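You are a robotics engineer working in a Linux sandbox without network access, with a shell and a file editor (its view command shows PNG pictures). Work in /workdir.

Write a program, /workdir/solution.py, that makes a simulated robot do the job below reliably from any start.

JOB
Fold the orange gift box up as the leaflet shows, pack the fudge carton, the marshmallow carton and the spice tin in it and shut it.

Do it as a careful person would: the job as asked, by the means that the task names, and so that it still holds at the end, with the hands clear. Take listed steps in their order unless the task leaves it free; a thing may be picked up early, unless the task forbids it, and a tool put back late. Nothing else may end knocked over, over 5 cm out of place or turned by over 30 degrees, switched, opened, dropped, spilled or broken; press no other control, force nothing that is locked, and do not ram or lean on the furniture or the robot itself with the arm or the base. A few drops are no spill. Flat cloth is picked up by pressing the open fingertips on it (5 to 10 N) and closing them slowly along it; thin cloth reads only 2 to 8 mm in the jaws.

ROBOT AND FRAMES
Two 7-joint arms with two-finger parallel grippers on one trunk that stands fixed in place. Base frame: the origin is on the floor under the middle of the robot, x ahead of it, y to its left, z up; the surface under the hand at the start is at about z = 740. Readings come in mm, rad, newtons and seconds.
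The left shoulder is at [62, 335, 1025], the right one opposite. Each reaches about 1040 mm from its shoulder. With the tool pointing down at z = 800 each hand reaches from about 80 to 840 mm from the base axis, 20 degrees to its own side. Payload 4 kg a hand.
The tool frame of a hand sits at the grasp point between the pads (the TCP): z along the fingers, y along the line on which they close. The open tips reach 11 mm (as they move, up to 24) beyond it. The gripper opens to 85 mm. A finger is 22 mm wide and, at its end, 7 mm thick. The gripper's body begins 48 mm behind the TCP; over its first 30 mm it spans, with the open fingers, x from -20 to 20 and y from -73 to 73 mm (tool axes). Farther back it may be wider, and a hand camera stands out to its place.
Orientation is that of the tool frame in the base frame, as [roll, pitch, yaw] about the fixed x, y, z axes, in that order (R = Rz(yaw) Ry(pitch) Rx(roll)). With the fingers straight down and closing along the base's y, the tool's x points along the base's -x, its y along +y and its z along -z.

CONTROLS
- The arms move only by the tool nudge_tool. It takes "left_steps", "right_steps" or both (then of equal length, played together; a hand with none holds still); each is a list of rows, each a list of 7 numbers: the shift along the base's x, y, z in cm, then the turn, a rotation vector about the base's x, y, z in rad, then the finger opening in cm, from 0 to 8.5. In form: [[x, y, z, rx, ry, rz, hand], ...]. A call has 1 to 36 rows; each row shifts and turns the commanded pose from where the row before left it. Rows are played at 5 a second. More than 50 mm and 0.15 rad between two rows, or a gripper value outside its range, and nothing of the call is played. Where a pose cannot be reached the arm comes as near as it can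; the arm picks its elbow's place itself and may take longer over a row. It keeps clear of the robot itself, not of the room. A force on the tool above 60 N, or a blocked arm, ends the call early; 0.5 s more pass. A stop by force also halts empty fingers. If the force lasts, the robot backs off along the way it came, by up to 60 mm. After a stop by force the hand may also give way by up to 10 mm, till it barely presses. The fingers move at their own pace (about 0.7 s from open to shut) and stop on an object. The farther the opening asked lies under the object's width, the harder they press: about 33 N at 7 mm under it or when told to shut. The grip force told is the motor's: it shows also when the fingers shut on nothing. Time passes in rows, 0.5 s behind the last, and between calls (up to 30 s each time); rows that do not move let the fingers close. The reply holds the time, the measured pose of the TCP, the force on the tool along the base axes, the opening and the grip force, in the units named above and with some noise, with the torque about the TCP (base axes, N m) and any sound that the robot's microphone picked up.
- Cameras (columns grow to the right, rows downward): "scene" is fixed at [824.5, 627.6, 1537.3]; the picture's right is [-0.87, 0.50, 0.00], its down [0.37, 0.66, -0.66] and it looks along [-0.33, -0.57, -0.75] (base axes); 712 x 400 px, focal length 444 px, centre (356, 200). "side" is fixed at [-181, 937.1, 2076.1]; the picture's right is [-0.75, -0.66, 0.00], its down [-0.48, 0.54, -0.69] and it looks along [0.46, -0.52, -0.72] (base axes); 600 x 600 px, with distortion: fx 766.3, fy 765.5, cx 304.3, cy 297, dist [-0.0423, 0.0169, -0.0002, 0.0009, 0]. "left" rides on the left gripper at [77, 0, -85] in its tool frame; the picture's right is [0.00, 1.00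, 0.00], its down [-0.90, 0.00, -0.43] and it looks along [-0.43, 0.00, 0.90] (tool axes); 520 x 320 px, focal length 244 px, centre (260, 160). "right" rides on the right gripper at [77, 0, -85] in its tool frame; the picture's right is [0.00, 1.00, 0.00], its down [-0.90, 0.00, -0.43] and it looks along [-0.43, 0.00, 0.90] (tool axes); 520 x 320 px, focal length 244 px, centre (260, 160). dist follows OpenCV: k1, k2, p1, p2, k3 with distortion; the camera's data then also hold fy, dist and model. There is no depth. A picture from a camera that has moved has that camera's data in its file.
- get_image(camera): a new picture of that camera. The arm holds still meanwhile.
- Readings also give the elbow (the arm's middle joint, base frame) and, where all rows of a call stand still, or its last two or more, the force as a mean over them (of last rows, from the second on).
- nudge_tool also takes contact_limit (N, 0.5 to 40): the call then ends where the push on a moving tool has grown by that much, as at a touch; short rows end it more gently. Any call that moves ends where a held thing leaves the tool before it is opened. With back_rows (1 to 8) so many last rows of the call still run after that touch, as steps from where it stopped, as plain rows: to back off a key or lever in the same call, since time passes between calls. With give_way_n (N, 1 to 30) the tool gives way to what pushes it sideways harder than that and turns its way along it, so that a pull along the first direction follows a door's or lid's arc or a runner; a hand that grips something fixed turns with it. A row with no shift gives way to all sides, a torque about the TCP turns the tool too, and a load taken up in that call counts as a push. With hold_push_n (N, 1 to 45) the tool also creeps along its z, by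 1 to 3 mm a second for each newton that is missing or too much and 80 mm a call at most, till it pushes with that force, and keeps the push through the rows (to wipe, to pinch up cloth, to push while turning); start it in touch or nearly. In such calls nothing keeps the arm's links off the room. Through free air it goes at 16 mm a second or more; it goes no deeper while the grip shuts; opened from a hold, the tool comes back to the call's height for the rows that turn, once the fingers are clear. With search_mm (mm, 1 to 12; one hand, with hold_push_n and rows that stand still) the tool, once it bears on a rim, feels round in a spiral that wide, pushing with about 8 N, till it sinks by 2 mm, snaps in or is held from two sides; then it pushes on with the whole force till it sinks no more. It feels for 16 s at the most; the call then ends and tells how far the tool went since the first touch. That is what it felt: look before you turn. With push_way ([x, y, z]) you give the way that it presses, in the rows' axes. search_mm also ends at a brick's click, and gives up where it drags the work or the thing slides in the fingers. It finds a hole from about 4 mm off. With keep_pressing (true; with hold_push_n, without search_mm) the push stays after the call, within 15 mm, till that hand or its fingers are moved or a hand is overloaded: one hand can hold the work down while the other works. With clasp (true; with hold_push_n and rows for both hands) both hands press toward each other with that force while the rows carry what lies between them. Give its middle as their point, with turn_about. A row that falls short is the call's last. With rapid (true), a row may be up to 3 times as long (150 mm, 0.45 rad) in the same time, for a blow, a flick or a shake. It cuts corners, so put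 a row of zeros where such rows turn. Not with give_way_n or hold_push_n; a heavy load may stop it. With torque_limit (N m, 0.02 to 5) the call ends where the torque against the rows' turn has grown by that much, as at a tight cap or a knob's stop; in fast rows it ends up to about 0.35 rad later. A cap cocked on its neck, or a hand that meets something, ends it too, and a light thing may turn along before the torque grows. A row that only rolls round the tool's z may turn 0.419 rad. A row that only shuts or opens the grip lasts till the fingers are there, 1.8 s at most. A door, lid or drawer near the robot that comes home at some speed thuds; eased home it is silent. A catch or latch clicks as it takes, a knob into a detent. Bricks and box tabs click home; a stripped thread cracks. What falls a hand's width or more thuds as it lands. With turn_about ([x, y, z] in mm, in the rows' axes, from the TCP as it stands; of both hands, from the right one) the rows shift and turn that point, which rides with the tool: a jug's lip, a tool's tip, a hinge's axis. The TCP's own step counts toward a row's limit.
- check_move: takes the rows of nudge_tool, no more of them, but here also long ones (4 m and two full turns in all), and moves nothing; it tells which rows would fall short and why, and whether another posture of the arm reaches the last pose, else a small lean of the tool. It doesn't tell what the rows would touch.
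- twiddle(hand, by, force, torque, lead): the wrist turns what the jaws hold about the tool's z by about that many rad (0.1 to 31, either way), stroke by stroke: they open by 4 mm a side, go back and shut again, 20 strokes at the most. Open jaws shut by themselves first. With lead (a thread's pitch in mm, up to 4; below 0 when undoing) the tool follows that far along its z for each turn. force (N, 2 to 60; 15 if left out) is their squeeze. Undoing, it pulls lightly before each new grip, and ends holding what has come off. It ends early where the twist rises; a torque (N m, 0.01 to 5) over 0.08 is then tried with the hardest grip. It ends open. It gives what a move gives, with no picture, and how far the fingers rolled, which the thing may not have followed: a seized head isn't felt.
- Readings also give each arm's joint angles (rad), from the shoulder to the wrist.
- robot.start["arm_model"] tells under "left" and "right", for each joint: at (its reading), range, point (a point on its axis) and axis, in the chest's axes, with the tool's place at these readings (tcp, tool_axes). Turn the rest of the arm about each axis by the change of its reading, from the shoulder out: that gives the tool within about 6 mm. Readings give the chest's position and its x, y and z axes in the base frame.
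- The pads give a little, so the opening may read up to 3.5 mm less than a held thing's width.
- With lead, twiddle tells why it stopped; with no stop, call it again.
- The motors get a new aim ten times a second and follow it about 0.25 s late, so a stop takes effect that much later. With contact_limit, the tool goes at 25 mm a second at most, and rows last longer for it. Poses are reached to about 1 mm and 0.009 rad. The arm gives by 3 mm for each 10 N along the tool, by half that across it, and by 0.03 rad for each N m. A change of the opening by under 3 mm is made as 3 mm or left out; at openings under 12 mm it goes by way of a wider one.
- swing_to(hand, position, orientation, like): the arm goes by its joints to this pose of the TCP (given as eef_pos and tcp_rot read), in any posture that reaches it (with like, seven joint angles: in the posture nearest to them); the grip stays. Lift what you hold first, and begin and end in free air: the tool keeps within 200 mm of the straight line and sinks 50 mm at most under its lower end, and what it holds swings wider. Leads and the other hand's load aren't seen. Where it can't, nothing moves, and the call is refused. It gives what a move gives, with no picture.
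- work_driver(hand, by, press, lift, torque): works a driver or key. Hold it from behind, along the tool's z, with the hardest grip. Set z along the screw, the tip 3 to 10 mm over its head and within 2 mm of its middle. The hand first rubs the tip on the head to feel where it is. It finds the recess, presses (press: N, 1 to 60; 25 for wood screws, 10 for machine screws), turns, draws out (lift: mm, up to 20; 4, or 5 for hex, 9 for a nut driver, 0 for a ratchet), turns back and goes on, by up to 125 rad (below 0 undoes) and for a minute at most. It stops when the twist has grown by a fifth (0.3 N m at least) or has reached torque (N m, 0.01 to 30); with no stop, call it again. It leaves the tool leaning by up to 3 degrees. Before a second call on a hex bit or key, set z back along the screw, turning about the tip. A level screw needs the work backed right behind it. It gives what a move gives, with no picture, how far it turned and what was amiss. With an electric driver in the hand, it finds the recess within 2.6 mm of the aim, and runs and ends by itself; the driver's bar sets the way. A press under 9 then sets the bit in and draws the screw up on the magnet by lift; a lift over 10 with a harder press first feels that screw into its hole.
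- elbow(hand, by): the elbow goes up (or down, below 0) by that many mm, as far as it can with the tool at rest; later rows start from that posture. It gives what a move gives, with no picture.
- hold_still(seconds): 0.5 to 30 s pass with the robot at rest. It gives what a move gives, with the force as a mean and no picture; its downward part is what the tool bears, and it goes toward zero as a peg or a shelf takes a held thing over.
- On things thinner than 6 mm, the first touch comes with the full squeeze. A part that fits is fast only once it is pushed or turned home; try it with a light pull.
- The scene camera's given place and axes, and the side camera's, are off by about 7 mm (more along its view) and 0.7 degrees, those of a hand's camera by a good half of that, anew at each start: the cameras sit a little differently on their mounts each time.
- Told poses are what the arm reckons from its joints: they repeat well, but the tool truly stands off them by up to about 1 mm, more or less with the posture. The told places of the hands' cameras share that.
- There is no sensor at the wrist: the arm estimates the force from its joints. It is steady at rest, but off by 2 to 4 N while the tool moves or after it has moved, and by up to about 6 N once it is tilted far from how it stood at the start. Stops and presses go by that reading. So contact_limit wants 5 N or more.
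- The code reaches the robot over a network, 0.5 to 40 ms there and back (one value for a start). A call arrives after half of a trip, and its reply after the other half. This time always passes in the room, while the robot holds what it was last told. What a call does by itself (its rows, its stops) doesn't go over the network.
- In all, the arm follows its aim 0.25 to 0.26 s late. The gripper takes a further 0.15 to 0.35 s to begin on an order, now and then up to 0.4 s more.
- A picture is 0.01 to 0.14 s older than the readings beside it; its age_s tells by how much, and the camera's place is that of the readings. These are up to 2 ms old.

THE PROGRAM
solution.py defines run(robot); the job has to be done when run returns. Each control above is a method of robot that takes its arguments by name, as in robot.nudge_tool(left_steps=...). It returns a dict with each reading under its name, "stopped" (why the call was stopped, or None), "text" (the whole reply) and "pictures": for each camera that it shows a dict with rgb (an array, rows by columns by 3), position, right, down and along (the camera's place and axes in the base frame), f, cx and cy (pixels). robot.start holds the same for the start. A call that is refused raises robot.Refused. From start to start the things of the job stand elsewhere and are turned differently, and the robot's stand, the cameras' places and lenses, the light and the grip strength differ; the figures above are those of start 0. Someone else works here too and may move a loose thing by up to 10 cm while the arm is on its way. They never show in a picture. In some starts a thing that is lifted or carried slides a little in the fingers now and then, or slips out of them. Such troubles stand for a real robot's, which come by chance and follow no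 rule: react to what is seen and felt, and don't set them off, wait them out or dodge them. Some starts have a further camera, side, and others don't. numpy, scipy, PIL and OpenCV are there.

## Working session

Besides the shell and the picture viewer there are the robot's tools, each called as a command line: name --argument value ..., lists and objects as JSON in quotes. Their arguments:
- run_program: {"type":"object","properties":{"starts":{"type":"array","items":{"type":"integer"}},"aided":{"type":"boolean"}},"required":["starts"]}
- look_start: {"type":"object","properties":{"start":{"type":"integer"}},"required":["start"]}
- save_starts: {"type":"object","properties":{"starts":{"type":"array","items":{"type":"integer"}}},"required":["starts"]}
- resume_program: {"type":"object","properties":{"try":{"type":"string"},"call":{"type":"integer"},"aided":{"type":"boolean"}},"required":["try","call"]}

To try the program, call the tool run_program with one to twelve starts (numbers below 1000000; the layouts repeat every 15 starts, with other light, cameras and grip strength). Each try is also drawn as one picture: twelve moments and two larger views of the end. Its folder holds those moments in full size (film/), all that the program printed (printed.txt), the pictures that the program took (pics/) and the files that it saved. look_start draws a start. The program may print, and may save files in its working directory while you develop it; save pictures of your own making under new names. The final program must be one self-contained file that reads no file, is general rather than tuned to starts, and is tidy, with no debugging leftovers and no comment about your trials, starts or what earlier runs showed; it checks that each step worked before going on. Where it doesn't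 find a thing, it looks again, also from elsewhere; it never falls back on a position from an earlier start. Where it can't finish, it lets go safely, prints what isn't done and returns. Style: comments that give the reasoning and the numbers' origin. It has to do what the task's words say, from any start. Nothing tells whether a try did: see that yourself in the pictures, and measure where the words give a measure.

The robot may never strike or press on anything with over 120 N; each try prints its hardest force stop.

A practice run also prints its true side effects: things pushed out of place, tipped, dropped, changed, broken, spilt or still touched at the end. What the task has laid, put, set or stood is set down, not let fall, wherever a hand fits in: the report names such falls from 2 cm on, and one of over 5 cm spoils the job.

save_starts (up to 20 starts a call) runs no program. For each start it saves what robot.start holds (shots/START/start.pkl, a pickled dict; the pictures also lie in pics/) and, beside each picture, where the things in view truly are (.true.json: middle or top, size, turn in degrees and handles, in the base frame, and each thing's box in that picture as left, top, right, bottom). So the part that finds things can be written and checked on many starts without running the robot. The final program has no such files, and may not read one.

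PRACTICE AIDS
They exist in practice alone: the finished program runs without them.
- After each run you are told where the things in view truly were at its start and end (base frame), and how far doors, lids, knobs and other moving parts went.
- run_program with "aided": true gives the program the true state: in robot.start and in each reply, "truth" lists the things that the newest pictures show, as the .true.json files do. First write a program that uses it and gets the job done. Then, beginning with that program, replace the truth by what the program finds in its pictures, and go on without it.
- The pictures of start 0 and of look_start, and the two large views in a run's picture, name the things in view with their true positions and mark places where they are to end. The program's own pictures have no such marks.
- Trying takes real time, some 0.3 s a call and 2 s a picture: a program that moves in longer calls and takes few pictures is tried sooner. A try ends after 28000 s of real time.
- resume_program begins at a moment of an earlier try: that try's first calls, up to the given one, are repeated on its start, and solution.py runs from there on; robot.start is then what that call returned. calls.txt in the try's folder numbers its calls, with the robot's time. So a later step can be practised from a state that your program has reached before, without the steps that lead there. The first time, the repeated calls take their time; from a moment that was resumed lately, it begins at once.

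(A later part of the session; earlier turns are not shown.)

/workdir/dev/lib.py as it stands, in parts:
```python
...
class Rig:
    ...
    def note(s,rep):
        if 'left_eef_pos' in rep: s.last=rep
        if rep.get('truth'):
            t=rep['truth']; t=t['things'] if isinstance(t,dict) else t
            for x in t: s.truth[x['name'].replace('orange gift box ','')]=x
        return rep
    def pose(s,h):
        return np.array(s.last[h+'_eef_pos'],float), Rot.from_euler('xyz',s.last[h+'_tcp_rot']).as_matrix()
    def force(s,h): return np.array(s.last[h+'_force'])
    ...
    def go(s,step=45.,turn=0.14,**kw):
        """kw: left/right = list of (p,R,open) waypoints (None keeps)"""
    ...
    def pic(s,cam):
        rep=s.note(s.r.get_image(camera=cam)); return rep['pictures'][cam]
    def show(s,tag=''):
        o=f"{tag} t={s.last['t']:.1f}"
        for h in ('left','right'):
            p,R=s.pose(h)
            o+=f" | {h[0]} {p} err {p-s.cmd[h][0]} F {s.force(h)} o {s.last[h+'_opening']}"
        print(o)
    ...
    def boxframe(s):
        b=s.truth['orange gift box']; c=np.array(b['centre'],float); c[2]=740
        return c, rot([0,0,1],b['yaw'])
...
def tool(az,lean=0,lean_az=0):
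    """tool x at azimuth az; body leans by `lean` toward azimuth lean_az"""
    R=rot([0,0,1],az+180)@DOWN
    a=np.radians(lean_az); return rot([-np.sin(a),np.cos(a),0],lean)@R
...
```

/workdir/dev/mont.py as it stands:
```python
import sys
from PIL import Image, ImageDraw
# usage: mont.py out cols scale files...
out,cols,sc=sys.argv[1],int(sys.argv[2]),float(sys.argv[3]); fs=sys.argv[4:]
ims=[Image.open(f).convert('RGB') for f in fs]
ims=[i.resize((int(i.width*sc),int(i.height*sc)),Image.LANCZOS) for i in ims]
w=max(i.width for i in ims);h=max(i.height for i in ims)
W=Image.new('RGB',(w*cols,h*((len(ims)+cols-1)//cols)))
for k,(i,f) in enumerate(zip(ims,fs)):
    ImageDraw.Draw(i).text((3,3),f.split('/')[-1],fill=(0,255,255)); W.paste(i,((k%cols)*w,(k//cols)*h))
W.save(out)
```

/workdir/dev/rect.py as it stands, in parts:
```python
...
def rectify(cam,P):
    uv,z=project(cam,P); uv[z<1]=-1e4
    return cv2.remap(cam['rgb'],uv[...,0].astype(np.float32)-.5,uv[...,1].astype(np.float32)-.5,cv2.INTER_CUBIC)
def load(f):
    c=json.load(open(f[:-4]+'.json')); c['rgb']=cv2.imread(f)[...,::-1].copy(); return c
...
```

```bash
cd /workdir/dev; cat > e8.py <<'E'
def run(robot):
    g=Rig(robot)
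    c,B=g.boxframe(); U,V,Z=B.T; az=np.degrees(np.arctan2(V[1],V[0]))
    W=lambda u,v,z: c+B@np.array([u,v,z],float)
    def ang(): b=g.truth['orange gift box']; return g.truth['front wall']['now'], b['centre'],b['yaw'],b['tilt']
    RL=tool(az+90,35,az+45); tl=lambda p: p-RL[:,2]*24
    g.go(left=[(tl(W(-40,10,20)),RL,0),(tl(W(20,10,20)),RL,0),(tl(W(20,10,8)),RL,0)]); g.go(left=(tl(W(22,4,-6)),RL,0),step=4); g.show()
    RR=tool(az-90,3,az+180); sg=np.sign(RR[:,1]@-V); off=np.array([0,sg*42.5,11.])
    def at(v,z,lean=3,u=40):
        R=tool(az-90,lean,az+180); return (W(u,v,z)-R@off,R,85)
    def sh(t):
        p,R=g.pose('right'); print(' ',t,'tip',B.T@(p+R@off-c),'F',B.T@g.force('right'),'FL',B.T@g.force('left'),ang())
    for pre,lean in ((7,3),(10,3),(10,12)):
        c,_=g.boxframe()
        g.go(right=[(g.cmd['right'][0]+[0,0,20],None,None),at(-128,20),at(-124,6)])
        g.go(right=[at(-123,-1.5),at(-120,-1.5),at(-119.3+pre/2,-1.5),at(-119.3+pre,-1.5)]); sh(f'pre {pre}')
        L=57.8
        f=lambda a,l: at(-61.5+pre-L*np.cos(np.radians(a)),L*np.sin(np.radians(a))+pre*0,l)
        g.go(right=[f(4,3),f(10,lean)]); sh('10')
        g.go(right=[f(15,lean),f(22,lean)]); sh('22')
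        g.go(right=at(-130,21,lean)); sh('released')
        if ang()[0]>8: break
    else: return
    g.go(right=[at(-130,5,30)]); sh('low')
    for a in (30,45,60,75,90,105,120,135):
        r=np.radians(a); L=45
        f=lambda a,lean: at(-61.5-L*np.cos(np.radians(a))-1.5*np.sin(np.radians(a)),1.5+L*np.sin(np.radians(a))-1.5*np.cos(np.radians(a)),lean)
        a0=max(ang()[0]-8,8)
        g.go(right=[f(x,35) for x in np.linspace(a0,a,6)]); sh(f'push {a}')
        g.go(right=[f(x,35) for x in np.linspace(a,max(a-50,8),4)]); sh('   back')
    g.note(robot.hold_still(seconds=5)); sh('5s')
    g.note(robot.hold_still(seconds=10)); sh('15s'); g.pic('scene')
E
cat lib.py e8.py > ../solution.py
```

```text
(no output)
```

resume_program --try "runs/003_start0" --call 21 --aided true

```text
start 0: the program ran to its end; ended at 56 s after 17 calls; force stops 0; side effects: gift box is still touched; picture: runs/009_start0/film.png
truly, at the start (base frame, mm): orange gift box middle [525.0, 51.0, 741.0], turned -100.0 degrees; fudge carton middle [605.0, 407.0, 755.0], turned 167.0 degrees; orange gift box inside top [529.0, 50.0, 743.0], turned -100.0 degrees; marshmallow carton middle [453.0, 354.0, 756.0], turned -24.0 degrees; spice tin middle [722.0, -229.0, 756.0], turned -171.0 degrees; orange gift box left inner wall middle [559.0, 240.0, 741.0], turned to 0.0 degrees (shut 90.0, open 0.0); orange gift box left wall top middle [553.0, 208.0, 741.0], turned to 0.0 degrees (shut 90.0, open 0.0); orange gift box left front ear middle [459.0, 187.0, 741.0], turned to -0.0 degrees (shut 90.0, open 0.0); orange gift box left outer wall middle [548.0, 177.0, 741.0], turned to 0.0 degrees (shut 90.0, open 0.0); orange gift box right inner wall middle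 [490.0, -137.0, 741.0], turned to 0.0 degrees (shut 90.0, open 0.0); orange gift box right wall top middle [496.0, -106.0, 741.0], turned to 0.0 degrees (shut 90.0, open 0.0); orange gift box right front ear middle [415.0, -53.0, 741.0], turned to -0.0 degrees (shut 90.0, open 0.0); orange gift box right outer wall middle [502.0, -74.0, 741.0], turned to 0.0 degrees (shut 90.0, open 0.0); orange gift box left back ear middle [634.0, 155.0, 741.0], turned to 0.0 degrees (shut 90.0, open 0.0); orange gift box right back ear middle [591.0, -85.0, 741.0], turned to 0.0 degrees (shut 90.0, open 0.0); orange gift box front wall middle [436.0, 67.0, 741.0], turned to 0.0 degrees (shut 90.0, open 0.0)
truly, at the end (base frame, mm): orange gift box middle [526.0, 50.0, 741.0], turned -100.0 degrees; fudge carton middle [605.0, 407.0, 755.0], turned 167.0 degrees; marshmallow carton middle [453.0, 354.0, 756.0], turned -24.0 degrees; spice tin middle [722.0, -229.0, 756.0], turned -171.0 degrees; orange gift box front wall middle [437.0, 66.0, 744.0], turned to 5.2 degrees (shut 90.0, open 0.0); orange gift box back wall middle [615.0, 34.0, 741.0], turned to 0.0 degrees (shut 90.0, open 0.0); orange gift box right front ear middle [417.0, -55.0, 744.0], turned to 0.0 degrees (shut 90.0, open 0.0); orange gift box right outer wall middle [503.0, -76.0, 741.0], turned to 0.0 degrees (shut 90.0, open 0.0); orange gift box right back ear middle [592.0, -86.0, 742.0], turned to 0.0 degrees (shut 90.0, open 0.0); orange gift box left outer wall middle [548.0, 176.0, 741.0], turned to 0.0 degrees (shut 90.0, open 0.0); orange gift box left back ear middle [635.0, 155.0, 742.0], turned to 0.0 degrees (shut 90.0, open 0.0); orange gift box right wall top middle [498.0, -108.0, 742.0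], turned to -0.0 degrees (shut 90.0, open 0.0); orange gift box lid middle [702.0, 19.0, 742.0], turned to -0.0 degrees (shut 90.0, open 0.0); orange gift box left front ear middle [459.0, 186.0, 744.0], turned to 0.0 degrees (shut 90.0, open 0.0); orange gift box left wall top middle [553.0, 207.0, 742.0], turned to -0.0 degrees (shut 90.0, open 0.0); orange gift box right inner wall middle [492.0, -139.0, 742.0], turned to -0.0 degrees (shut 90.0, open 0.0)
truly, parts that move: orange gift box left inner wall turns from 90 (shut) to 0 (open) degrees: 0 at the start, 0 to 0 on the way, -0 at the end; orange gift box left wall top turns from 90 (shut) to 0 (open) degrees: 0 at the start, 0 to 0 on the way, -0 at the end; orange gift box left front ear turns from 90 (shut) to 0 (open) degrees: -0 at the start, -0 to -0 on the way, 0 at the end; orange gift box left outer wall turns from 90 (shut) to 0 (open) degrees: 0 at the start, 0 to 0 on the way, 0 at the end; orange gift box right inner wall turns from 90 (shut) to 0 (open) degrees: 0 at the start, 0 to 0 on the way, -0 at the end; orange gift box right wall top turns from 90 (shut) to 0 (open) degrees: 0 at the start, 0 to 0 on the way, -0 at the end; orange gift box right front ear turns from 90 (shut) to 0 (open) degrees: -0 at the start, -0 to -0 on the way, 0 at the end; orange gift box right outer wall turns from 90 (shut) to 0 (open) degrees: 0 at the start, 0 to 0 on the way, 0 at the end
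 t=40.1 | l [542.4  36.6 767.1] err [ 6.   0.1 13.4] F [ 1.1  4.9 34.1] o 0.0 | r [382.6  25.4 765.2] err [-0.4 -0.2  0.3] F [1.  1.6 0.9] o 0.0
  pre 7 tip [  39.9 -119.4   -0. ] F [ 0.4 -9.   3.9] FL [-5.   0.3 33.7] (0.0, [525.0, 51.0, 741.0], -100.0, 0)
  10 tip [  39.8 -118.7    7.5] F [-2.  -7.9 -2.6] FL [-4.9  0.3 33.8] (7.6, [525.0, 51.0, 741.0], -100.0, 0)
  22 tip [  40.6 -108.5   21.5] F [-0.5 -0.6  0.3] FL [-4.8  0.4 33.7] (0.1, [525.0, 51.0, 741.0], -100.0, 0)
  released tip [  40.9 -130.2   20.7] F [-0.8 -0.6  1. ] FL [-4.7  0.3 33.6] (0.1, [525.0, 51.0, 741.0], -100.0, 0)
  pre 10 tip [  39.6 -119.3   -0. ] F [ -0.7 -11.8   5.5] FL [-4.8  0.6 33.5] (0.0, [525.0, 51.0, 741.0], -100.0, 0)
  10 tip [  40.3 -117.9    7.3] F [ -1.5 -11.4  -2.3] FL [-4.2  1.6 33.3] (7.3, [525.0, 50.0, 741.0], -100.0, 0)
  22 tip [  40.3 -114.4   19.7] F [ -0.7 -10.2  -0.6] FL [-4.3  1.8 33. ] (19.9, [525.0, 50.0, 741.0], -100.0, 0)
  released tip [  41.3 -130.2   20.4] F [-0.8  0.8  0.7] FL [-4.2  1.4 33.6] (3.3, [525.0, 50.0, 741.0], -100.0, 0)
  pre 10 tip [  39.8 -118.3   -0. ] F [ -1.  -12.8   4. ] FL [-4.2  1.8 32.9] (3.2, [525.0, 50.0, 741.0], -100.0, 0)
  10 tip [  39.9 -116.4    8.8] F [  0.7 -11.1  -2.3] FL [-3.9  2.1 33.1] (12.2, [525.0, 50.0, 741.0], -100.0, 0)
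  22 tip [  40.  -113.5   19.3] F [ -0.9 -10.7  -1.6] FL [-3.9  2.1 33. ] (23.1, [526.0, 50.0, 741.0], -100.0, 0)
  released tip [  40.8 -129.7   21.1] F [-1.2  0.2  1.3] FL [-4.  2. 33.] (5.2, [526.0, 50.0, 741.0], -100.0, 0)
```

```bash
cd /workdir/dev; cat > e9.py <<'E'
def run(robot):
    g=Rig(robot)
    c,B=g.boxframe(); U,V,Z=B.T; az=np.degrees(np.arctan2(V[1],V[0]))
    W=lambda u,v,z: c+B@np.array([u,v,z],float)
    def ang(): b=g.truth['orange gift box']; return g.truth['front wall']['now'],g.truth['right front ear']['now'], b['centre'],b['yaw'],b['tilt']
    RL=tool(az+90,35,az+45); tl=lambda p: p-RL[:,2]*24
    g.go(left=[(tl(W(-40,10,20)),RL,0),(tl(W(0,25,20)),RL,0),(tl(W(0,25,8)),RL,0)]); g.go(left=(tl(W(4,19,-6)),RL,0),step=4); g.show()
    RR=tool(az-90,3,az+180); sg=np.sign(RR[:,1]@-V); off=np.array([0,sg*42.5,11.])
    def at(v,z,lean=3,u=50):
        R=tool(az-90,lean,az+180); return (W(u,v,z)-R@off,R,85)
    def sh(t):
        p,R=g.pose('right'); print(' ',t,'tip',B.T@(p+R@off-c),'F',B.T@g.force('right'),'FL',B.T@g.force('left'),ang())
    pre=10
    g.go(right=[(g.cmd['right'][0]+[0,0,20],None,None),at(-128,20),at(-124,6)])
    g.go(right=[at(-123,-1.5),at(-120,-1.5),at(-119.3+pre/2,-1.5),at(-119.3+pre,-1.5)]); sh(f'pre {pre}')
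    L=57.8
    f=lambda a,l,pre=10: at(-61.5-(L-pre)*np.cos(np.radians(a))-1.5*np.sin(np.radians(a)),1.5+(L-pre*min(1,a/40))*np.sin(np.radians(a))-1.5*np.cos(np.radians(a)),l)
    g.go(right=[f(4,3),f(10,10),f(15,15),f(22,22)]); sh('22')
    g.go(right=[f(30,28),f(38,33)]); sh('38')
    g.go(right=[f(45,35)]); sh('45')
    g.go(right=[f(52,35)]); sh('52')
    g.go(right=[f(60,35)]); sh('60')
    for a in (60,75,90,105,120,135,150):
        r=np.radians(a); L=47
        f=lambda a,lean: at(-61.5-L*np.cos(np.radians(a))-1.5*np.sin(np.radians(a)),1.5+L*np.sin(np.radians(a))-1.5*np.cos(np.radians(a)),lean)
        a0=max(ang()[0]-8,8)
        g.go(right=[f(x,35) for x in np.linspace(a0,a,6)]); sh(f'push {a}')
        g.go(right=[f(x,35) for x in np.linspace(a,max(a-70,8),4)]); sh('   back')
        if a==105:
            g.note(robot.hold_still(seconds=5)); sh('5s')
            g.go(right=[f(x,35) for x in np.linspace(50,a,6)]); sh(f'push again {a}')
            g.note(robot.hold_still(seconds=5)); sh('5s')
            g.go(right=[f(x,35) for x in np.linspace(a,max(a-70,8),4)]); sh('   back')
    g.note(robot.hold_still(seconds=10)); sh('10s'); g.pic('scene')
E
cat lib.py e9.py > ../solution.py
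```

```text
(no output)
```

resume_program --try "runs/003_start0" --call 21 --aided true

```text
start 0: the program ran to its end; ended at 93 s after 29 calls; force stops 0; side effects: gift box is still touched; picture: runs/010_start0/film.png
truly, at the start (base frame, mm): orange gift box middle [525.0, 51.0, 741.0], turned -100.0 degrees; fudge carton middle [605.0, 407.0, 755.0], turned 167.0 degrees; orange gift box inside top [529.0, 50.0, 743.0], turned -100.0 degrees; marshmallow carton middle [453.0, 354.0, 756.0], turned -24.0 degrees; spice tin middle [722.0, -229.0, 756.0], turned -171.0 degrees; orange gift box left inner wall middle [559.0, 240.0, 741.0], turned to 0.0 degrees (shut 90.0, open 0.0); orange gift box left wall top middle [553.0, 208.0, 741.0], turned to 0.0 degrees (shut 90.0, open 0.0); orange gift box left front ear middle [459.0, 187.0, 741.0], turned to -0.0 degrees (shut 90.0, open 0.0); orange gift box left outer wall middle [548.0, 177.0, 741.0], turned to 0.0 degrees (shut 90.0, open 0.0); orange gift box right inner wall middle [490.0, -137.0, 741.0], turned to 0.0 degrees (shut 90.0, open 0.0); orange gift box right wall top middle [496.0, -106.0, 741.0], turned to 0.0 degrees (shut 90.0, open 0.0); orange gift box right front ear middle [415.0, -53.0, 741.0], turned to -0.0 degrees (shut 90.0, open 0.0); orange gift box right outer wall middle [502.0, -74.0, 741.0], turned to 0.0 degrees (shut 90.0, open 0.0); orange gift box left back ear middle [634.0, 155.0, 741.0], turned to 0.0 degrees (shut 90.0, open 0.0); orange gift box right back ear middle [591.0, -85.0, 741.0], turned to 0.0 degrees (shut 90.0, open 0.0); orange gift box front wall middle [436.0, 67.0, 741.0], turned to 0.0 degrees (shut 90.0, open 0.0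)
truly, at the end (base frame, mm): orange gift box middle [527.0, 49.0, 741.0], turned -100.0 degrees; fudge carton middle [605.0, 407.0, 755.0], turned 167.0 degrees; orange gift box inside top [531.0, 48.0, 743.0], turned -100.0 degrees; marshmallow carton middle [453.0, 354.0, 756.0], turned -24.0 degrees; spice tin middle [722.0, -229.0, 756.0], turned -171.0 degrees; orange gift box back wall middle [616.0, 34.0, 742.0], turned to 0.1 degrees (shut 90.0, open 0.0); orange gift box front wall middle [438.0, 64.0, 742.0], turned to 0.0 degrees (shut 90.0, open 0.0); orange gift box right front ear middle [419.0, -57.0, 742.0], turned to 0.0 degrees (shut 90.0, open 0.0); orange gift box right outer wall middle [506.0, -77.0, 742.0], turned to 0.1 degrees (shut 90.0, open 0.0); orange gift box left outer wall middle [548.0, 174.0, 742.0], turned to 0.1 degrees (shut 90.0, open 0.0); orange gift box left back ear middle [635.0, 154.0, 742.0], turned to 0.0 degrees (shut 90.0, open 0.0); orange gift box right wall top middle [500.0, -109.0, 742.0], turned to -0.0 degrees (shut 90.0, open 0.0); orange gift box right back ear middle [595.0, -87.0, 742.0], turned to 0.0 degrees (shut 90.0, open 0.0); orange gift box lid middle [704.0, 19.0, 742.0], turned to -0.1 degrees (shut 90.0, open 0.0); orange gift box left wall top middle [554.0, 206.0, 742.0], turned to -0.0 degrees (shut 90.0, open 0.0); orange gift box left front ear middle [459.0, 184.0, 742.0], turned to 0.0 degrees (shut 90.0, open 0.0)
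truly, parts that move: orange gift box left inner wall turns from 90 (shut) to 0 (open) degrees: 0 at the start, 0 to 0 on the way, -0 at the end; orange gift box left wall top turns from 90 (shut) to 0 (open) degrees: 0 at the start, 0 to 0 on the way, -0 at the end; orange gift box left front ear turns from 90 (shut) to 0 (open) degrees: -0 at the start, -0 to -0 on the way, 0 at the end; orange gift box left outer wall turns from 90 (shut) to 0 (open) degrees: 0 at the start, 0 to 0.2 on the way, 0.1 at the end; orange gift box right inner wall turns from 90 (shut) to 0 (open) degrees: 0 at the start, 0 to 0 on the way, -0 at the end; orange gift box right wall top turns from 90 (shut) to 0 (open) degrees: 0 at the start, 0 to 0 on the way, -0 at the end; orange gift box right front ear turns from 90 (shut) to 0 (open) degrees: -0 at the start, -0 to -0 on the way, 0 at the end; orange gift box right outer wall turns from 90 (shut) to 0 (open) degrees: 0 at the start, 0 to 0.1 on the way, 0.1 at the end
9] (0.0, 0.0, [527.0, 49.0, 741.0], -100.0, 0)
  52 tip [ 50.  -92.6  38.7] F [-0.7 -1.4 -0.3] FL [-7.1  2.5 33.1] (0.0, 0.0, [527.0, 49.0, 741.0], -100.0, 0)
  60 tip [ 50.  -87.2  42.2] F [0.1 0.3 0. ] FL [-7.2  2.4 33.2] (0.0, 0.0, [527.0, 49.0, 741.0], -100.0, 0)
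  push 60 tip [ 50.1 -86.7  42.3] F [-1.  -0.5 -1.3] FL [-6.9  2.7 33. ] (0.0, 0.0, [527.0, 49.0, 741.0], -100.0, 0)
     back tip [  50.2 -108.7    6.8] F [-0.8 -0.7 -0.2] FL [-7.   2.7 32.9] (0.0, 0.0, [527.0, 49.0, 741.0], -100.0, 0)
  push 75 tip [ 50.1 -75.4  47.3] F [-0.2 -0.7  0.7] FL [-7.   2.4 33.2] (0.0, 0.0, [527.0, 49.0, 741.0], -100.0, 0)
     back tip [  49.8 -109.3    6.5] F [-1.2 -0.2 -0.3] FL [-6.9  2.6 32.9] (0.0, 0.0, [527.0, 49.0, 741.0], -100.0, 0)
  push 90 tip [ 49.8 -63.4  48.9] F [-1.1 -1.1  1.2] FL [-6.7  2.6 32.9] (0.0, 0.0, [527.0, 49.0, 741.0], -100.0, 0)
     back tip [  50.2 -106.5   16.2] F [-1.2 -0.4  1. ] FL [-6.9  2.6 32.9] (0.0, 0.0, [527.0, 49.0, 741.0], -100.0, 0)
  push 105 tip [ 49.6 -51.1  47.4] F [ 0.4 -1.7  0.2] FL [-6.9  2.4 33. ] (0.0, 0.0, [527.0, 49.0, 741.0], -100.0, 0)
     back tip [  50.5 -101.4   27.7] F [-0.7 -0.7 -0.4] FL [-6.8  2.7 32.8] (0.0, 0.0, [527.0, 49.0, 741.0], -100.0, 0)
  5s tip [  50.3 -101.1   27.9] F [-0.7 -0.6 -0.4] FL [-6.8  2.7 33. ] (0.0, 0.0, [527.0, 49.0, 741.0], -100.0, 0)
  push again 105 tip [ 49.8 -51.4  47.3] F [ 0.3 -0.6  1. ] FL [-6.7  2.4 33.2] (0.0, 0.0, [527.0, 49.0, 741.0], -100.0, 0)
  5s tip [ 49.8 -51.4  47.5] F [ 0.3 -1.   1.1] FL [-6.6  2.5 33. ] (0.0, 0.0, [527.0, 49.0, 741.0], -100.0, 0)
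     back tip [  50.6 -100.8   26.9] F [-0.8 -0.2  1.3] FL [-6.5  2.6 32.9] (0.0, 0.0, [527.0, 49.0, 741.0], -100.0, 0)
  push 120 tip [ 50.3 -39.4  42.6] F [-1.4 -1.3  0.5] FL [-6.6  2.3 33.2] (0.0, 0.0, [527.0, 49.0, 741.0], -100.0, 0)
     back tip [ 50.4 -92.6  36.7] F [-0.4  1.   0.7] FL [-6.4  2.7 32.9] (0.0, 0.0, [527.0, 49.0, 741.0], -100.0, 0)
  push 135 tip [ 49.9 -29.3  35.7] F [-0.4 -1.7  0. ] FL [-6.5  2.2 33. ] (0.0, 0.0, [527.0, 49.0, 741.0], -100.0, 0)
     back tip [ 50.2 -82.9  43.9] F [-0.6 -0.   1.6] FL [-6.5  2.6 32.9] (0.0, 0.0, [527.0, 49.0, 741.0], -100.0, 0)
  push 150 tip [ 49.9 -21.6  26.2] F [ 0.4 -1.3  0.4] FL [-6.5  2.2 32.8] (0.0, 0.0, [527.0, 49.0, 741.0], -100.0, 0)
     back tip [ 50.3 -71.2  48. ] F [0.3 0.4 0.9] FL [-6.3  2.5 33.1] (0.0, 0.0, [527.0, 49.0, 741.0], -100.0, 0)
  10s tip [ 50.3 -71.   47.8] F [0.3 0.5 1. ] FL [-6.1  2.5 33.1] (0.0, 0.0, [527.0, 49.0, 741.0], -100.0, 0)
```

```bash
cd /workdir/dev; head -4 ../runs/010_start0/printed.txt | cut -c1-200; cat > e9.py <<'E'
def run(robot):
    g=Rig(robot)
    c,B=g.boxframe(); U,V,Z=B.T; az=np.degrees(np.arctan2(V[1],V[0]))
    W=lambda u,v,z: c+B@np.array([u,v,z],float)
    def ang(): b=g.truth['orange gift box']; return g.truth['front wall']['now'], b['centre']
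    RL=tool(az+90,35,az+45); tl=lambda p: p-RL[:,2]*24
    g.go(left=[(tl(W(-40,10,20)),RL,0),(tl(W(20,25,20)),RL,0),(tl(W(20,25,8)),RL,0)]); g.go(left=(tl(W(22,19,-6)),RL,0),step=4)
    RR=tool(az-90,3,az+180); sg=np.sign(RR[:,1]@-V); off=np.array([0,sg*42.5,11.])
    def at(v,z,lean=3,u=40):
        R=tool(az-90,lean,az+180); return (W(u,v,z)-R@off,R,85)
    def sh(t):
        p,R=g.pose('right'); print(' ',t,'tip',B.T@(p+R@off-c),'F',B.T@g.force('right'),ang())
    for pre,lean in ((10,3),(10,3),(10,8),(10,8)):
        c,_=g.boxframe()
        g.go(right=[(g.cmd['right'][0]+[0,0,20],None,None),at(-128,20),at(-124,6)])
        g.go(right=[at(-123,-1.5),at(-120,-1.5),at(-119.3+pre/2,-1.5),at(-119.3+pre,-1.5)]); sh(f'pre {pre}')
        L=57.8
        f=lambda a,l: at(-61.5+pre-L*np.cos(np.radians(a)),L*np.sin(np.radians(a))-max(0,a-15)/10,l)
        g.go(right=[f(4,3),f(10,lean),f(15,lean),f(22,lean),f(30,lean)]); sh('30')
        if ang()[0]>20: g.go(right=[f(38,lean),f(45,lean)]); sh('45')
        g.go(right=at(-130,30,lean)); sh('released')
        if ang()[0]>12: break
    else: return
    g.go(right=[at(-130,5,30)]); sh('low')
    for a in (60,75,90,105,120,135,150):
        r=np.radians(a); L=47
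        f=lambda a,lean: at(-61.5-L*np.cos(np.radians(a))-1.5*np.sin(np.radians(a)),1.5+L*np.sin(np.radians(a))-1.5*np.cos(np.radians(a)),lean)
        a0=max(ang()[0]-8,8)
        g.go(right=[f(x,35) for x in np.linspace(a0,a,6)]); sh(f'push {a}')
        g.go(right=[f(x,35) for x in np.linspace(a,max(a-70,8),4)]); sh('   back')
        if ang()[0]<10: return
        if a==105:
            g.note(robot.hold_still(seconds=4)); sh('4s')
            g.go(right=[f(x,35) for x in np.linspace(50,a,6)]); sh(f'push again {a}')
            g.note(robot.hold_still(seconds=4)); sh('4s')
            g.go(right=[f(x,35) for x in np.linspace(a,max(a-70,8),4)]); sh('   back')
    g.note(robot.hold_still(seconds=8)); sh('8s'); g.pic('scene')
E
cat lib.py e9.py > ../solution.py
```

```text
 t=39.8 | l [560.8  53.8 767.1] err [ 6.5  2.1 13.4] F [ 1.1  7.3 33.4] o 0.0 | r [382.5  25.2 765. ] err [-0.5 -0.4  0.1] F [1.2 0.5 0.8] o 0.0
  pre 10 tip [  50.  -118.1   -0.1] F [ -0.5 -11.1   5. ] FL [-7.1  0.3 32.9] (-0.0, 0.0, [526.0, 51.0, 741.0], -100.0, 0)
  22 tip [  50.  -107.2   20.4] F [-0.7 -1.1 -0.2] FL [-6.9  2.7 32.8] (0.0, 0.0, [527.0, 49.0, 741.0], -100.0, 0)
  38 tip [  50.4 -100.2   30.3] F [-0.7 -0.6 -0.7] FL [-6.8  2.9 32.7] (0.0, 0.0, [527.0, 49.0, 741.0], -100.0, 0)
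```

resume_program --try "runs/003_start0" --call 21 --aided true

```text
start 0: the program ran to its end; ended at 90 s after 28 calls; force stops 0; side effects: gift box is still touched; gift box front is still touched; picture: runs/011_start0/film.png
truly, at the start (base frame, mm): orange gift box middle [525.0, 51.0, 741.0], turned -100.0 degrees; fudge carton middle [605.0, 407.0, 755.0], turned 167.0 degrees; orange gift box inside top [529.0, 50.0, 743.0], turned -100.0 degrees; marshmallow carton middle [453.0, 354.0, 756.0], turned -24.0 degrees; spice tin middle [722.0, -229.0, 756.0], turned -171.0 degrees; orange gift box left inner wall middle [559.0, 240.0, 741.0], turned to 0.0 degrees (shut 90.0, open 0.0); orange gift box left wall top middle [553.0, 208.0, 741.0], turned to 0.0 degrees (shut 90.0, open 0.0); orange gift box left front ear middle [459.0, 187.0, 741.0], turned to -0.0 degrees (shut 90.0, open 0.0); orange gift box left outer wall middle [548.0, 177.0, 741.0], turned to 0.0 degrees (shut 90.0, open 0.0); orange gift box right inner wall middle [490.0, -137.0, 741.0], turned to 0.0 degrees (shut 90.0, open 0.0); orange gift box right wall top middle [496.0, -106.0, 741.0], turned to 0.0 degrees (shut 90.0, open 0.0); orange gift box right front ear middle [415.0, -53.0, 741.0], turned to -0.0 degrees (shut 90.0, open 0.0); orange gift box right outer wall middle [502.0, -74.0, 741.0], turned to 0.0 degrees (shut 90.0, open 0.0); orange gift box left back ear middle [634.0, 155.0, 741.0], turned to 0.0 degrees (shut 90.0, open 0.0); orange gift box right back ear middle [591.0, -85.0, 741.0], turned to 0.0 degrees (shut 90.0, open 0.0); orange gift box front wall middle [436.0, 67.0, 741.0], turned to 0.0 degrees (shut 90.0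, open 0.0)
truly, at the end (base frame, mm): orange gift box middle [526.0, 49.0, 741.0], turned -100.0 degrees; fudge carton middle [605.0, 407.0, 755.0], turned 167.0 degrees; orange gift box inside top [530.0, 49.0, 743.0], turned -100.0 degrees; marshmallow carton middle [453.0, 354.0, 756.0], turned -24.0 degrees; spice tin middle [722.0, -229.0, 756.0], turned -171.0 degrees; orange gift box back wall middle [615.0, 34.0, 741.0], turned to 0.0 degrees (shut 90.0, open 0.0); orange gift box front wall middle [459.0, 61.0, 769.0], turned to 76.6 degrees (shut 90.0, open 0.0); orange gift box right front ear middle [438.0, -59.0, 768.0], turned to -0.3 degrees (shut 90.0, open 0.0); orange gift box right outer wall middle [504.0, -76.0, 741.0], turned to 0.0 degrees (shut 90.0, open 0.0); orange gift box right back ear middle [593.0, -86.0, 742.0], turned to 0.1 degrees (shut 90.0, open 0.0); orange gift box left outer wall middle [548.0, 175.0, 742.0], turned to 0.1 degrees (shut 90.0, open 0.0); orange gift box left back ear middle [635.0, 154.0, 742.0], turned to 0.0 degrees (shut 90.0, open 0.0); orange gift box lid middle [703.0, 18.0, 742.0], turned to -0.0 degrees (shut 90.0, open 0.0); orange gift box right wall top middle [498.0, -108.0, 742.0], turned to -0.0 degrees (shut 90.0, open 0.0); orange gift box left front ear middle [480.0, 182.0, 768.0], turned to -0.3 degrees (shut 90.0, open 0.0); orange gift box left wall top middle [554.0, 207.0, 742.0], turned to -0.0 degrees (shut 90.0, open 0.0)
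truly, parts that move: orange gift box left inner wall turns from 90 (shut) to 0 (open) degrees: 0 at the start, 0 to 0 on the way, -0 at the end; orange gift box left wall top turns from 90 (shut) to 0 (open) degrees: 0 at the start, 0 to 0 on the way, -0 at the end; orange gift box left front ear turns from 90 (shut) to 0 (open) degrees: -0 at the start, -7.9 to -0 on the way, -0.3 at the end; orange gift box left outer wall turns from 90 (shut) to 0 (open) degrees: 0 at the start, 0 to 0.3 on the way, 0.1 at the end; orange gift box right inner wall turns from 90 (shut) to 0 (open) degrees: 0 at the start, 0 to 0 on the way, -0 at the end; orange gift box right wall top turns from 90 (shut) to 0 (open) degrees: 0 at the start, 0 to 0 on the way, -0 at the end; orange gift box right front ear turns from 90 (shut) to 0 (open) degrees: -0 at the start, -7.9 to -0 on the way, -0.3 at the end; orange gift box right outer wall turns from 90 (shut) to 0 (open) degrees: 0 at the start, 0 to 0 on the way, 0 at the end
  pre 10 tip [  40.  -118.8    0.1] F [  1.3 -11.4   4.6] (-0.0, [525.0, 51.0, 741.0])
  30 tip [  41.  -111.    26.2] F [ -0.  -12.   -0.1] (26.9, [526.0, 50.0, 741.0])
  45 tip [  41.3 -101.4   39.5] F [  1.5 -13.6   4.8] (43.0, [526.0, 50.0, 741.0])
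  released tip [  40.6 -130.3   30.7] F [-1.3 -0.1  0.4] (16.1, [526.0, 50.0, 741.0])
  low tip [  40.2 -129.8    5. ] F [-0.5  0.5  0.8] (16.1, [526.0, 50.0, 741.0])
  push 60 tip [ 40.7 -88.4  40.3] F [ 0.7 -6.  -1.4] (55.3, [526.0, 50.0, 741.0])
     back tip [  39.9 -108.7    6.3] F [ 0.  -0.2  1.7] (25.0, [526.0, 50.0, 741.0])
  push 75 tip [ 40.3 -77.4  46.5] F [ 0.6 -6.1 -1.3] (69.8, [526.0, 50.0, 741.0])
     back tip [  39.4 -108.3    6.5] F [-1.3 -1.1  0.5] (32.6, [526.0, 50.0, 741.0])
  push 90 tip [ 40.5 -64.8  49.3] F [ 1.3 -7.1  0.7] (84.9, [526.0, 50.0, 741.0])
     back tip [  40.  -106.4   16.2] F [-0.7  0.7  1.6] (40.5, [526.0, 50.0, 741.0])
  push 105 tip [ 40.2 -52.5  48.5] F [-1.8 -5.  -0.3] (99.0, [526.0, 50.0, 741.0])
     back tip [  40.1 -101.1   27.5] F [0.4 0.4 0.8] (48.3, [526.0, 50.0, 741.0])
  4s tip [  40.1 -101.2   27.6] F [0.3 0.1 0.8] (48.3, [526.0, 50.0, 741.0])
  push again 105 tip [ 39.7 -52.4  48. ] F [-0.6 -4.7  2.1] (99.8, [526.0, 50.0, 741.0])
  4s tip [ 39.8 -52.2  48. ] F [-0.7 -4.5  2.1] (99.9, [526.0, 50.0, 741.0])
     back tip [  40.4 -101.4   27.2] F [0.2 0.7 1.5] (56.5, [526.0, 50.0, 741.0])
  push 120 tip [ 39.5 -40.7  44.1] F [-3.5 -5.1  2.8] (114.6, [526.0, 50.0, 741.0])
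     back tip [ 40.3 -92.5  36.2] F [-1.9  0.2  0.5] (59.8, [526.0, 50.0, 741.0])
  push 135 tip [ 40.2 -30.1  37.6] F [ 1.  -3.4  3.5] (130.4, [526.0, 50.0, 741.0])
     back tip [ 39.7 -83.   43.4] F [ 0.4 -0.  -0.8] (65.2, [526.0, 50.0, 741.0])
  push 150 tip [ 39.3 -27.3  29. ] F [ 1.3 -9.7  8.4] (139.4, [526.0, 50.0, 741.0])
     back tip [ 39.8 -71.9  46.7] F [-0.5  0.1 -0.6] (76.5, [526.0, 50.0, 741.0])
  8s tip [ 39.9 -71.7  46.6] F [-0.3 -0.2 -1.2] (76.6, [526.0, 49.0, 741.0])
```

```bash
cd /workdir/dev; tail -4 ../runs/011_start0/calls.txt
cat > e10.py <<'E'
def run(robot):
    g=Rig(robot)
    c,B=g.boxframe(); U,V,Z=B.T; az=np.degrees(np.arctan2(V[1],V[0]))
    W=lambda u,v,z: c+B@np.array([u,v,z],float)
    def ang(): b=g.truth['orange gift box']; return g.truth['front wall']['now'],g.truth['right front ear']['now'], b['centre']
    RR=tool(az-90,3,az+180); sg=np.sign(RR[:,1]@-V); off=np.array([0,sg*42.5,11.])
    def at(v,z,lean=3,u=40):
        R=tool(az-90,lean,az+180); return (W(u,v,z)-R@off,R,85)
    def sh(t):
        p,R=g.pose('right'); print(' ',t,'tip',B.T@(p+R@off-c),'F',B.T@g.force('right'),ang())
    L=47
    f=lambda a,lean=35: at(-61.5-L*np.cos(np.radians(a))-1.5*np.sin(np.radians(a)),1.5+L*np.sin(np.radians(a))-1.5*np.cos(np.radians(a)),lean)
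    g.go(right=[f(65),f(50)]); sh('free')
    for T in (2,3,5,10,20):
        g.go(right=[f(x) for x in np.linspace(55,138,5)]); sh(f'push')
        g.note(robot.hold_still(seconds=T)); sh(f'{T}s')
        g.go(right=[f(x) for x in np.linspace(138,55,4)]); sh('   back')
    g.note(robot.hold_still(seconds=8)); sh('8s')
    # ear
    R=tool(az-90,15,az-90); off=np.array([0,0,24.])
    def e(a,r=42,z=30):
        a=np.radians(a); n=11
        return (W(95+r*np.cos(a)+n*np.sin(a),-61.5+r*np.sin(a)-n*np.cos(a),z)-R@off,R,0)
    g.go(right=[at(-120,80,20,120),(W(137,-95,70)-R@off,R,0),e(-25)]); sh('ear')
    for a,T in ((90,0),(135,0),(135,3),(160,3),(160,8)):
        g.go(right=[e(x) for x in np.linspace(0,a,9)]); sh(f'ear {a}')
        if T: g.note(robot.hold_still(seconds=T))
        g.go(right=[e(x) for x in np.linspace(a,0,6)]); sh('   back')
    g.pic('scene'); g.pic('right')
E
cat lib.py e10.py > ../solution.py
```

```text
46 79.6 s nudge_tool
47 81.1 s nudge_tool
48 89.6 s hold_still
49 89.6 s get_image
```

resume_program --try "runs/011_start0" --call 47 --aided true

```text
start 0: the program ran to its end; ended at 187 s after 33 calls; force stops 0; side effects: gift box is still touched; picture: runs/012_start0/film.png
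truly, at the start (base frame, mm): orange gift box middle [525.0, 51.0, 741.0], turned -100.0 degrees; fudge carton middle [605.0, 407.0, 755.0], turned 167.0 degrees; orange gift box inside top [529.0, 50.0, 743.0], turned -100.0 degrees; marshmallow carton middle [453.0, 354.0, 756.0], turned -24.0 degrees; spice tin middle [722.0, -229.0, 756.0], turned -171.0 degrees; orange gift box left inner wall middle [559.0, 240.0, 741.0], turned to 0.0 degrees (shut 90.0, open 0.0); orange gift box left wall top middle [553.0, 208.0, 741.0], turned to 0.0 degrees (shut 90.0, open 0.0); orange gift box left front ear middle [459.0, 187.0, 741.0], turned to -0.0 degrees (shut 90.0, open 0.0); orange gift box left outer wall middle [548.0, 177.0, 741.0], turned to 0.0 degrees (shut 90.0, open 0.0); orange gift box right inner wall middle [490.0, -137.0, 741.0], turned to 0.0 degrees (shut 90.0, open 0.0); orange gift box right wall top middle [496.0, -106.0, 741.0], turned to 0.0 degrees (shut 90.0, open 0.0); orange gift box right front ear middle [415.0, -53.0, 741.0], turned to -0.0 degrees (shut 90.0, open 0.0); orange gift box right outer wall middle [502.0, -74.0, 741.0], turned to 0.0 degrees (shut 90.0, open 0.0); orange gift box left back ear middle [634.0, 155.0, 741.0], turned to 0.0 degrees (shut 90.0, open 0.0); orange gift box right back ear middle [591.0, -85.0, 741.0], turned to 0.0 degrees (shut 90.0, open 0.0); orange gift box front wall middle [436.0, 67.0, 741.0], turned to 0.0 degrees (shut 90.0, open 0.0)
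truly, at the end (base frame, mm): orange gift box middle [526.0, 49.0, 741.0], turned -100.0 degrees; fudge carton middle [605.0, 407.0, 755.0], turned 167.0 degrees; orange gift box inside top [530.0, 48.0, 743.0], turned -100.0 degrees; marshmallow carton middle [453.0, 354.0, 756.0], turned -24.0 degrees; spice tin middle [722.0, -229.0, 756.0], turned -171.0 degrees; orange gift box right front ear middle [464.0, -37.0, 777.0], turned to 88.7 degrees (shut 90.0, open 0.0); orange gift box back wall middle [615.0, 33.0, 741.0], turned to 0.0 degrees (shut 90.0, open 0.0); orange gift box right outer wall middle [504.0, -77.0, 742.0], turned to 0.0 degrees (shut 90.0, open 0.0); orange gift box right wall top middle [498.0, -109.0, 742.0], turned to -0.0 degrees (shut 90.0, open 0.0); orange gift box right inner wall middle [493.0, -140.0, 742.0], turned to -0.0 degrees (shut 90.0, open 0.0); orange gift box front wall middle [455.0, 61.0, 768.0], turned to 68.6 degrees (shut 90.0, open 0.0); orange gift box right back ear middle [593.0, -87.0, 742.0], turned to 0.1 degrees (shut 90.0, open 0.0); orange gift box left outer wall middle [548.0, 174.0, 742.0], turned to 0.1 degrees (shut 90.0, open 0.0); orange gift box left back ear middle [635.0, 154.0, 742.0], turned to 0.0 degrees (shut 90.0, open 0.0); orange gift box lid middle [703.0, 18.0, 742.0], turned to -0.0 degrees (shut 90.0, open 0.0); orange gift box left front ear middle [476.0, 182.0, 767.0], turned to -1.3 degrees (shut 90.0, open 0.0)
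truly, parts that move: orange gift box left inner wall turns from 90 (shut) to 0 (open) degrees: 0 at the start, 0 to 0 on the way, -0 at the end; orange gift box left wall top turns from 90 (shut) to 0 (open) degrees: 0 at the start, 0 to 0 on the way, -0 at the end; orange gift box left front ear turns from 90 (shut) to 0 (open) degrees: -0 at the start, -7.9 to -0 on the way, -1.3 at the end; orange gift box left outer wall turns from 90 (shut) to 0 (open) degrees: 0 at the start, 0 to 0.3 on the way, 0.1 at the end; orange gift box right inner wall turns from 90 (shut) to 0 (open) degrees: 0 at the start, 0 to 0 on the way, -0 at the end; orange gift box right wall top turns from 90 (shut) to 0 (open) degrees: 0 at the start, 0 to 0 on the way, -0 at the end; orange gift box right front ear turns from 90 (shut) to 0 (open) degrees: -0 at the start, -7.9 to 149.9 on the way, 88.7 at the end; orange gift box right outer wall turns from 90 (shut) to 0 (open) degrees: 0 at the start, 0 to 0 on the way, 0 at the end
  free tip [ 40.4 -93.   37.5] F [-0.1 -0.4  1.2] (70.5, -0.3, [526.0, 50.0, 741.0])
  push tip [ 39.8 -28.6  35.5] F [ 1.2 -4.4  3.3] (134.6, -0.7, [526.0, 50.0, 741.0])
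  2s tip [ 39.8 -28.6  35.6] F [ 1.3 -4.3  3.3] (134.6, -0.8, [526.0, 50.0, 741.0])
     back tip [ 40.3 -89.7  39.7] F [-0.2 -0.8  1.4] (75.4, -0.8, [526.0, 50.0, 741.0])
  push tip [ 39.5 -28.6  35.1] F [-0.1 -3.8  2.9] (134.9, -1.3, [526.0, 50.0, 741.0])
  3s tip [ 39.7 -28.7  35.1] F [-0.1 -3.7  2.8] (134.9, -1.4, [526.0, 49.0, 741.0])
     back tip [ 39.7 -89.8  39.5] F [-1.1 -0.8  1.1] (77.4, -1.4, [526.0, 49.0, 741.0])
  push tip [ 39.4 -28.6  35. ] F [ 0.7 -4.4  2.8] (134.8, -1.4, [526.0, 49.0, 741.0])
  5s tip [ 39.4 -28.7  35.1] F [-0.1 -2.8  3.1] (134.6, -1.4, [526.0, 49.0, 741.0])
     back tip [ 40.3 -90.1  39.8] F [ 0.3  0.4 -0.2] (77.8, -1.4, [526.0, 49.0, 741.0])
  push tip [ 39.3 -28.8  35.2] F [-0.8 -3.8  4.2] (134.8, -1.4, [526.0, 49.0, 741.0])
  10s tip [ 39.3 -28.7  35.1] F [-1.  -3.6  4.3] (134.9, -1.4, [526.0, 49.0, 741.0])
     back tip [ 39.5 -90.2  39.3] F [-1.3  0.1 -0.4] (78.0, -1.4, [526.0, 49.0, 741.0])
  push tip [ 39.5 -29.   34.8] F [-0.2 -3.8  4.6] (134.8, -1.4, [526.0, 49.0, 741.0])
  20s tip [ 39.8 -29.1  34.8] F [-1.  -3.1  4.8] (134.5, -1.4, [526.0, 49.0, 741.0])
     back tip [ 40.2 -90.4  38.9] F [-0.3  0.1  0.7] (78.1, -1.4, [526.0, 49.0, 741.0])
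  8s tip [ 39.8 -90.4  38.9] F [-0.5 -0.3  0.9] (78.0, -1.4, [526.0, 49.0, 741.0])
  ear tip [128.2 -89.8  30.4] F [-0.1 -0.6 -0.9] (78.0, -1.4, [526.0, 49.0, 741.0])
  ear 90 tip [106.1 -19.9  30.4] F [ 2.1 -1.6  1.4] (89.2, 92.7, [526.0, 49.0, 741.0])
     back tip [137.9 -72.6  29.7] F [0.  0.5 0.9] (78.1, 45.3, [526.0, 49.0, 741.0])
  ear 135 tip [ 73.  -24.7  30.1] F [0.8 0.3 1.5] (76.3, 133.2, [526.0, 49.0, 741.0])
     back tip [136.5 -72.4  29.5] F [-0.5  0.   0.9] (75.0, 66.9, [526.0, 49.0, 741.0])
  ear 135 tip [ 72.9 -23.6  29.2] F [0.3 1.1 1.2] (74.7, 131.9, [526.0, 49.0, 741.0])
     back tip [137.  -72.2  30. ] F [-0.1  0.7 -0.3] (73.7, 75.1, [526.0, 49.0, 741.0])
  ear 160 tip [ 59.7 -36.5  29.9] F [0.  0.5 0.8] (70.5, 149.9, [526.0, 49.0, 741.0])
     back tip [137.9 -72.4  30. ] F [-1.3  0.3  0.4] (69.9, 86.3, [526.0, 49.0, 741.0])
  ear 160 tip [ 59.7 -36.4  29.5] F [-0.2  1.1  0.9] (68.6, 149.2, [526.0, 49.0, 741.0])
     back tip [138.  -72.2  29.5] F [-0.9  0.6  0.3] (68.6, 88.7, [526.0, 49.0, 741.0])
```

```bash
cd /workdir; R=$(ls -d runs/* | tail -1); head -14 $R/printed.txt | cut -c1-220; python3 dev/mont.py /tmp/a.png 2 1.0 $R/pics/*.png
```

```text
  free tip [ 40.4 -93.   37.5] F [-0.1 -0.4  1.2] (70.5, -0.3, [526.0, 50.0, 741.0])
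  push tip [ 39.8 -28.6  35.5] F [ 1.2 -4.4  3.3] (134.6, -0.7, [526.0, 50.0, 741.0])
  2s tip [ 39.8 -28.6  35.6] F [ 1.3 -4.3  3.3] (134.6, -0.8, [526.0, 50.0, 741.0])
     back tip [ 40.3 -89.7  39.7] F [-0.2 -0.8  1.4] (75.4, -0.8, [526.0, 50.0, 741.0])
  push tip [ 39.5 -28.6  35.1] F [-0.1 -3.8  2.9] (134.9, -1.3, [526.0, 50.0, 741.0])
  3s tip [ 39.7 -28.7  35.1] F [-0.1 -3.7  2.8] (134.9, -1.4, [526.0, 49.0, 741.0])
     back tip [ 39.7 -89.8  39.5] F [-1.1 -0.8  1.1] (77.4, -1.4, [526.0, 49.0, 741.0])
  push tip [ 39.4 -28.6  35. ] F [ 0.7 -4.4  2.8] (134.8, -1.4, [526.0, 49.0, 741.0])
  5s tip [ 39.4 -28.7  35.1] F [-0.1 -2.8  3.1] (134.6, -1.4, [526.0, 49.0, 741.0])
     back tip [ 40.3 -90.1  39.8] F [ 0.3  0.4 -0.2] (77.8, -1.4, [526.0, 49.0, 741.0])
  push tip [ 39.3 -28.8  35.2] F [-0.8 -3.8  4.2] (134.8, -1.4, [526.0, 49.0, 741.0])
  10s tip [ 39.3 -28.7  35.1] F [-1.  -3.6  4.3] (134.9, -1.4, [526.0, 49.0, 741.0])
     back tip [ 39.5 -90.2  39.3] F [-1.3  0.1 -0.4] (78.0, -1.4, [526.0, 49.0, 741.0])
  push tip [ 39.5 -29.   34.8] F [-0.2 -3.8  4.6] (134.8, -1.4, [526.0, 49.0, 741.0])
```

View /tmp/a.png

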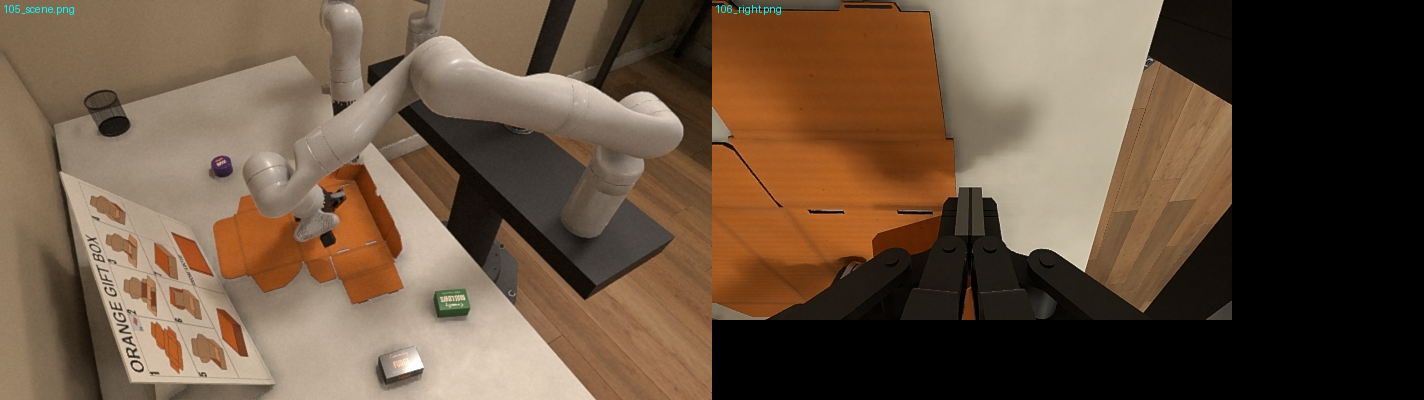

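```bash
cd /workdir
cat > /tmp/o.py <<'E'
import sys; sys.path.insert(0,'dev')
from rect import *
def view(f,c,yaw,u0,u1,v0,v1,k=4):
    cam=load(f); y=np.radians(yaw)
    u,v=np.meshgrid(np.arange(u0,u1,1/k),np.arange(v1,v0,-1/k))
    P=np.stack([c[0]+u*np.cos(y)-v*np.sin(y),c[1]+u*np.sin(y)+v*np.cos(y),743+0*u],-1)
    im=rectify(cam,P)
    for a in range(u0,u1,20):
        cv2.line(im,((a-u0)*k,0),((a-u0)*k,im.shape[0]),(0,160,255),1); cv2.putText(im,str(a),((a-u0)*k+2,12),0,.4,(0,0,255),1)
    for a in range(v0,v1,20):
        cv2.line(im,(0,(v1-a)*k),(im.shape[1],(v1-a)*k),(0,160,255),1); cv2.putText(im,str(a),(2,(v1-a)*k-2),0,.4,(0,0,255),1)
    return im
a=view('runs/002_start4/pics/010_right.png',(591,-22),-94.6,-20,240,0,300)
b=view('runs/005_start0/pics/022_left.png',(525,51),-100.3,-20,240,-140,160)
cv2.imwrite('/tmp/a.png',np.hstack([a,b])[...,::-1])
E
python3 /tmp/o.py
```

```text
(no output)
```

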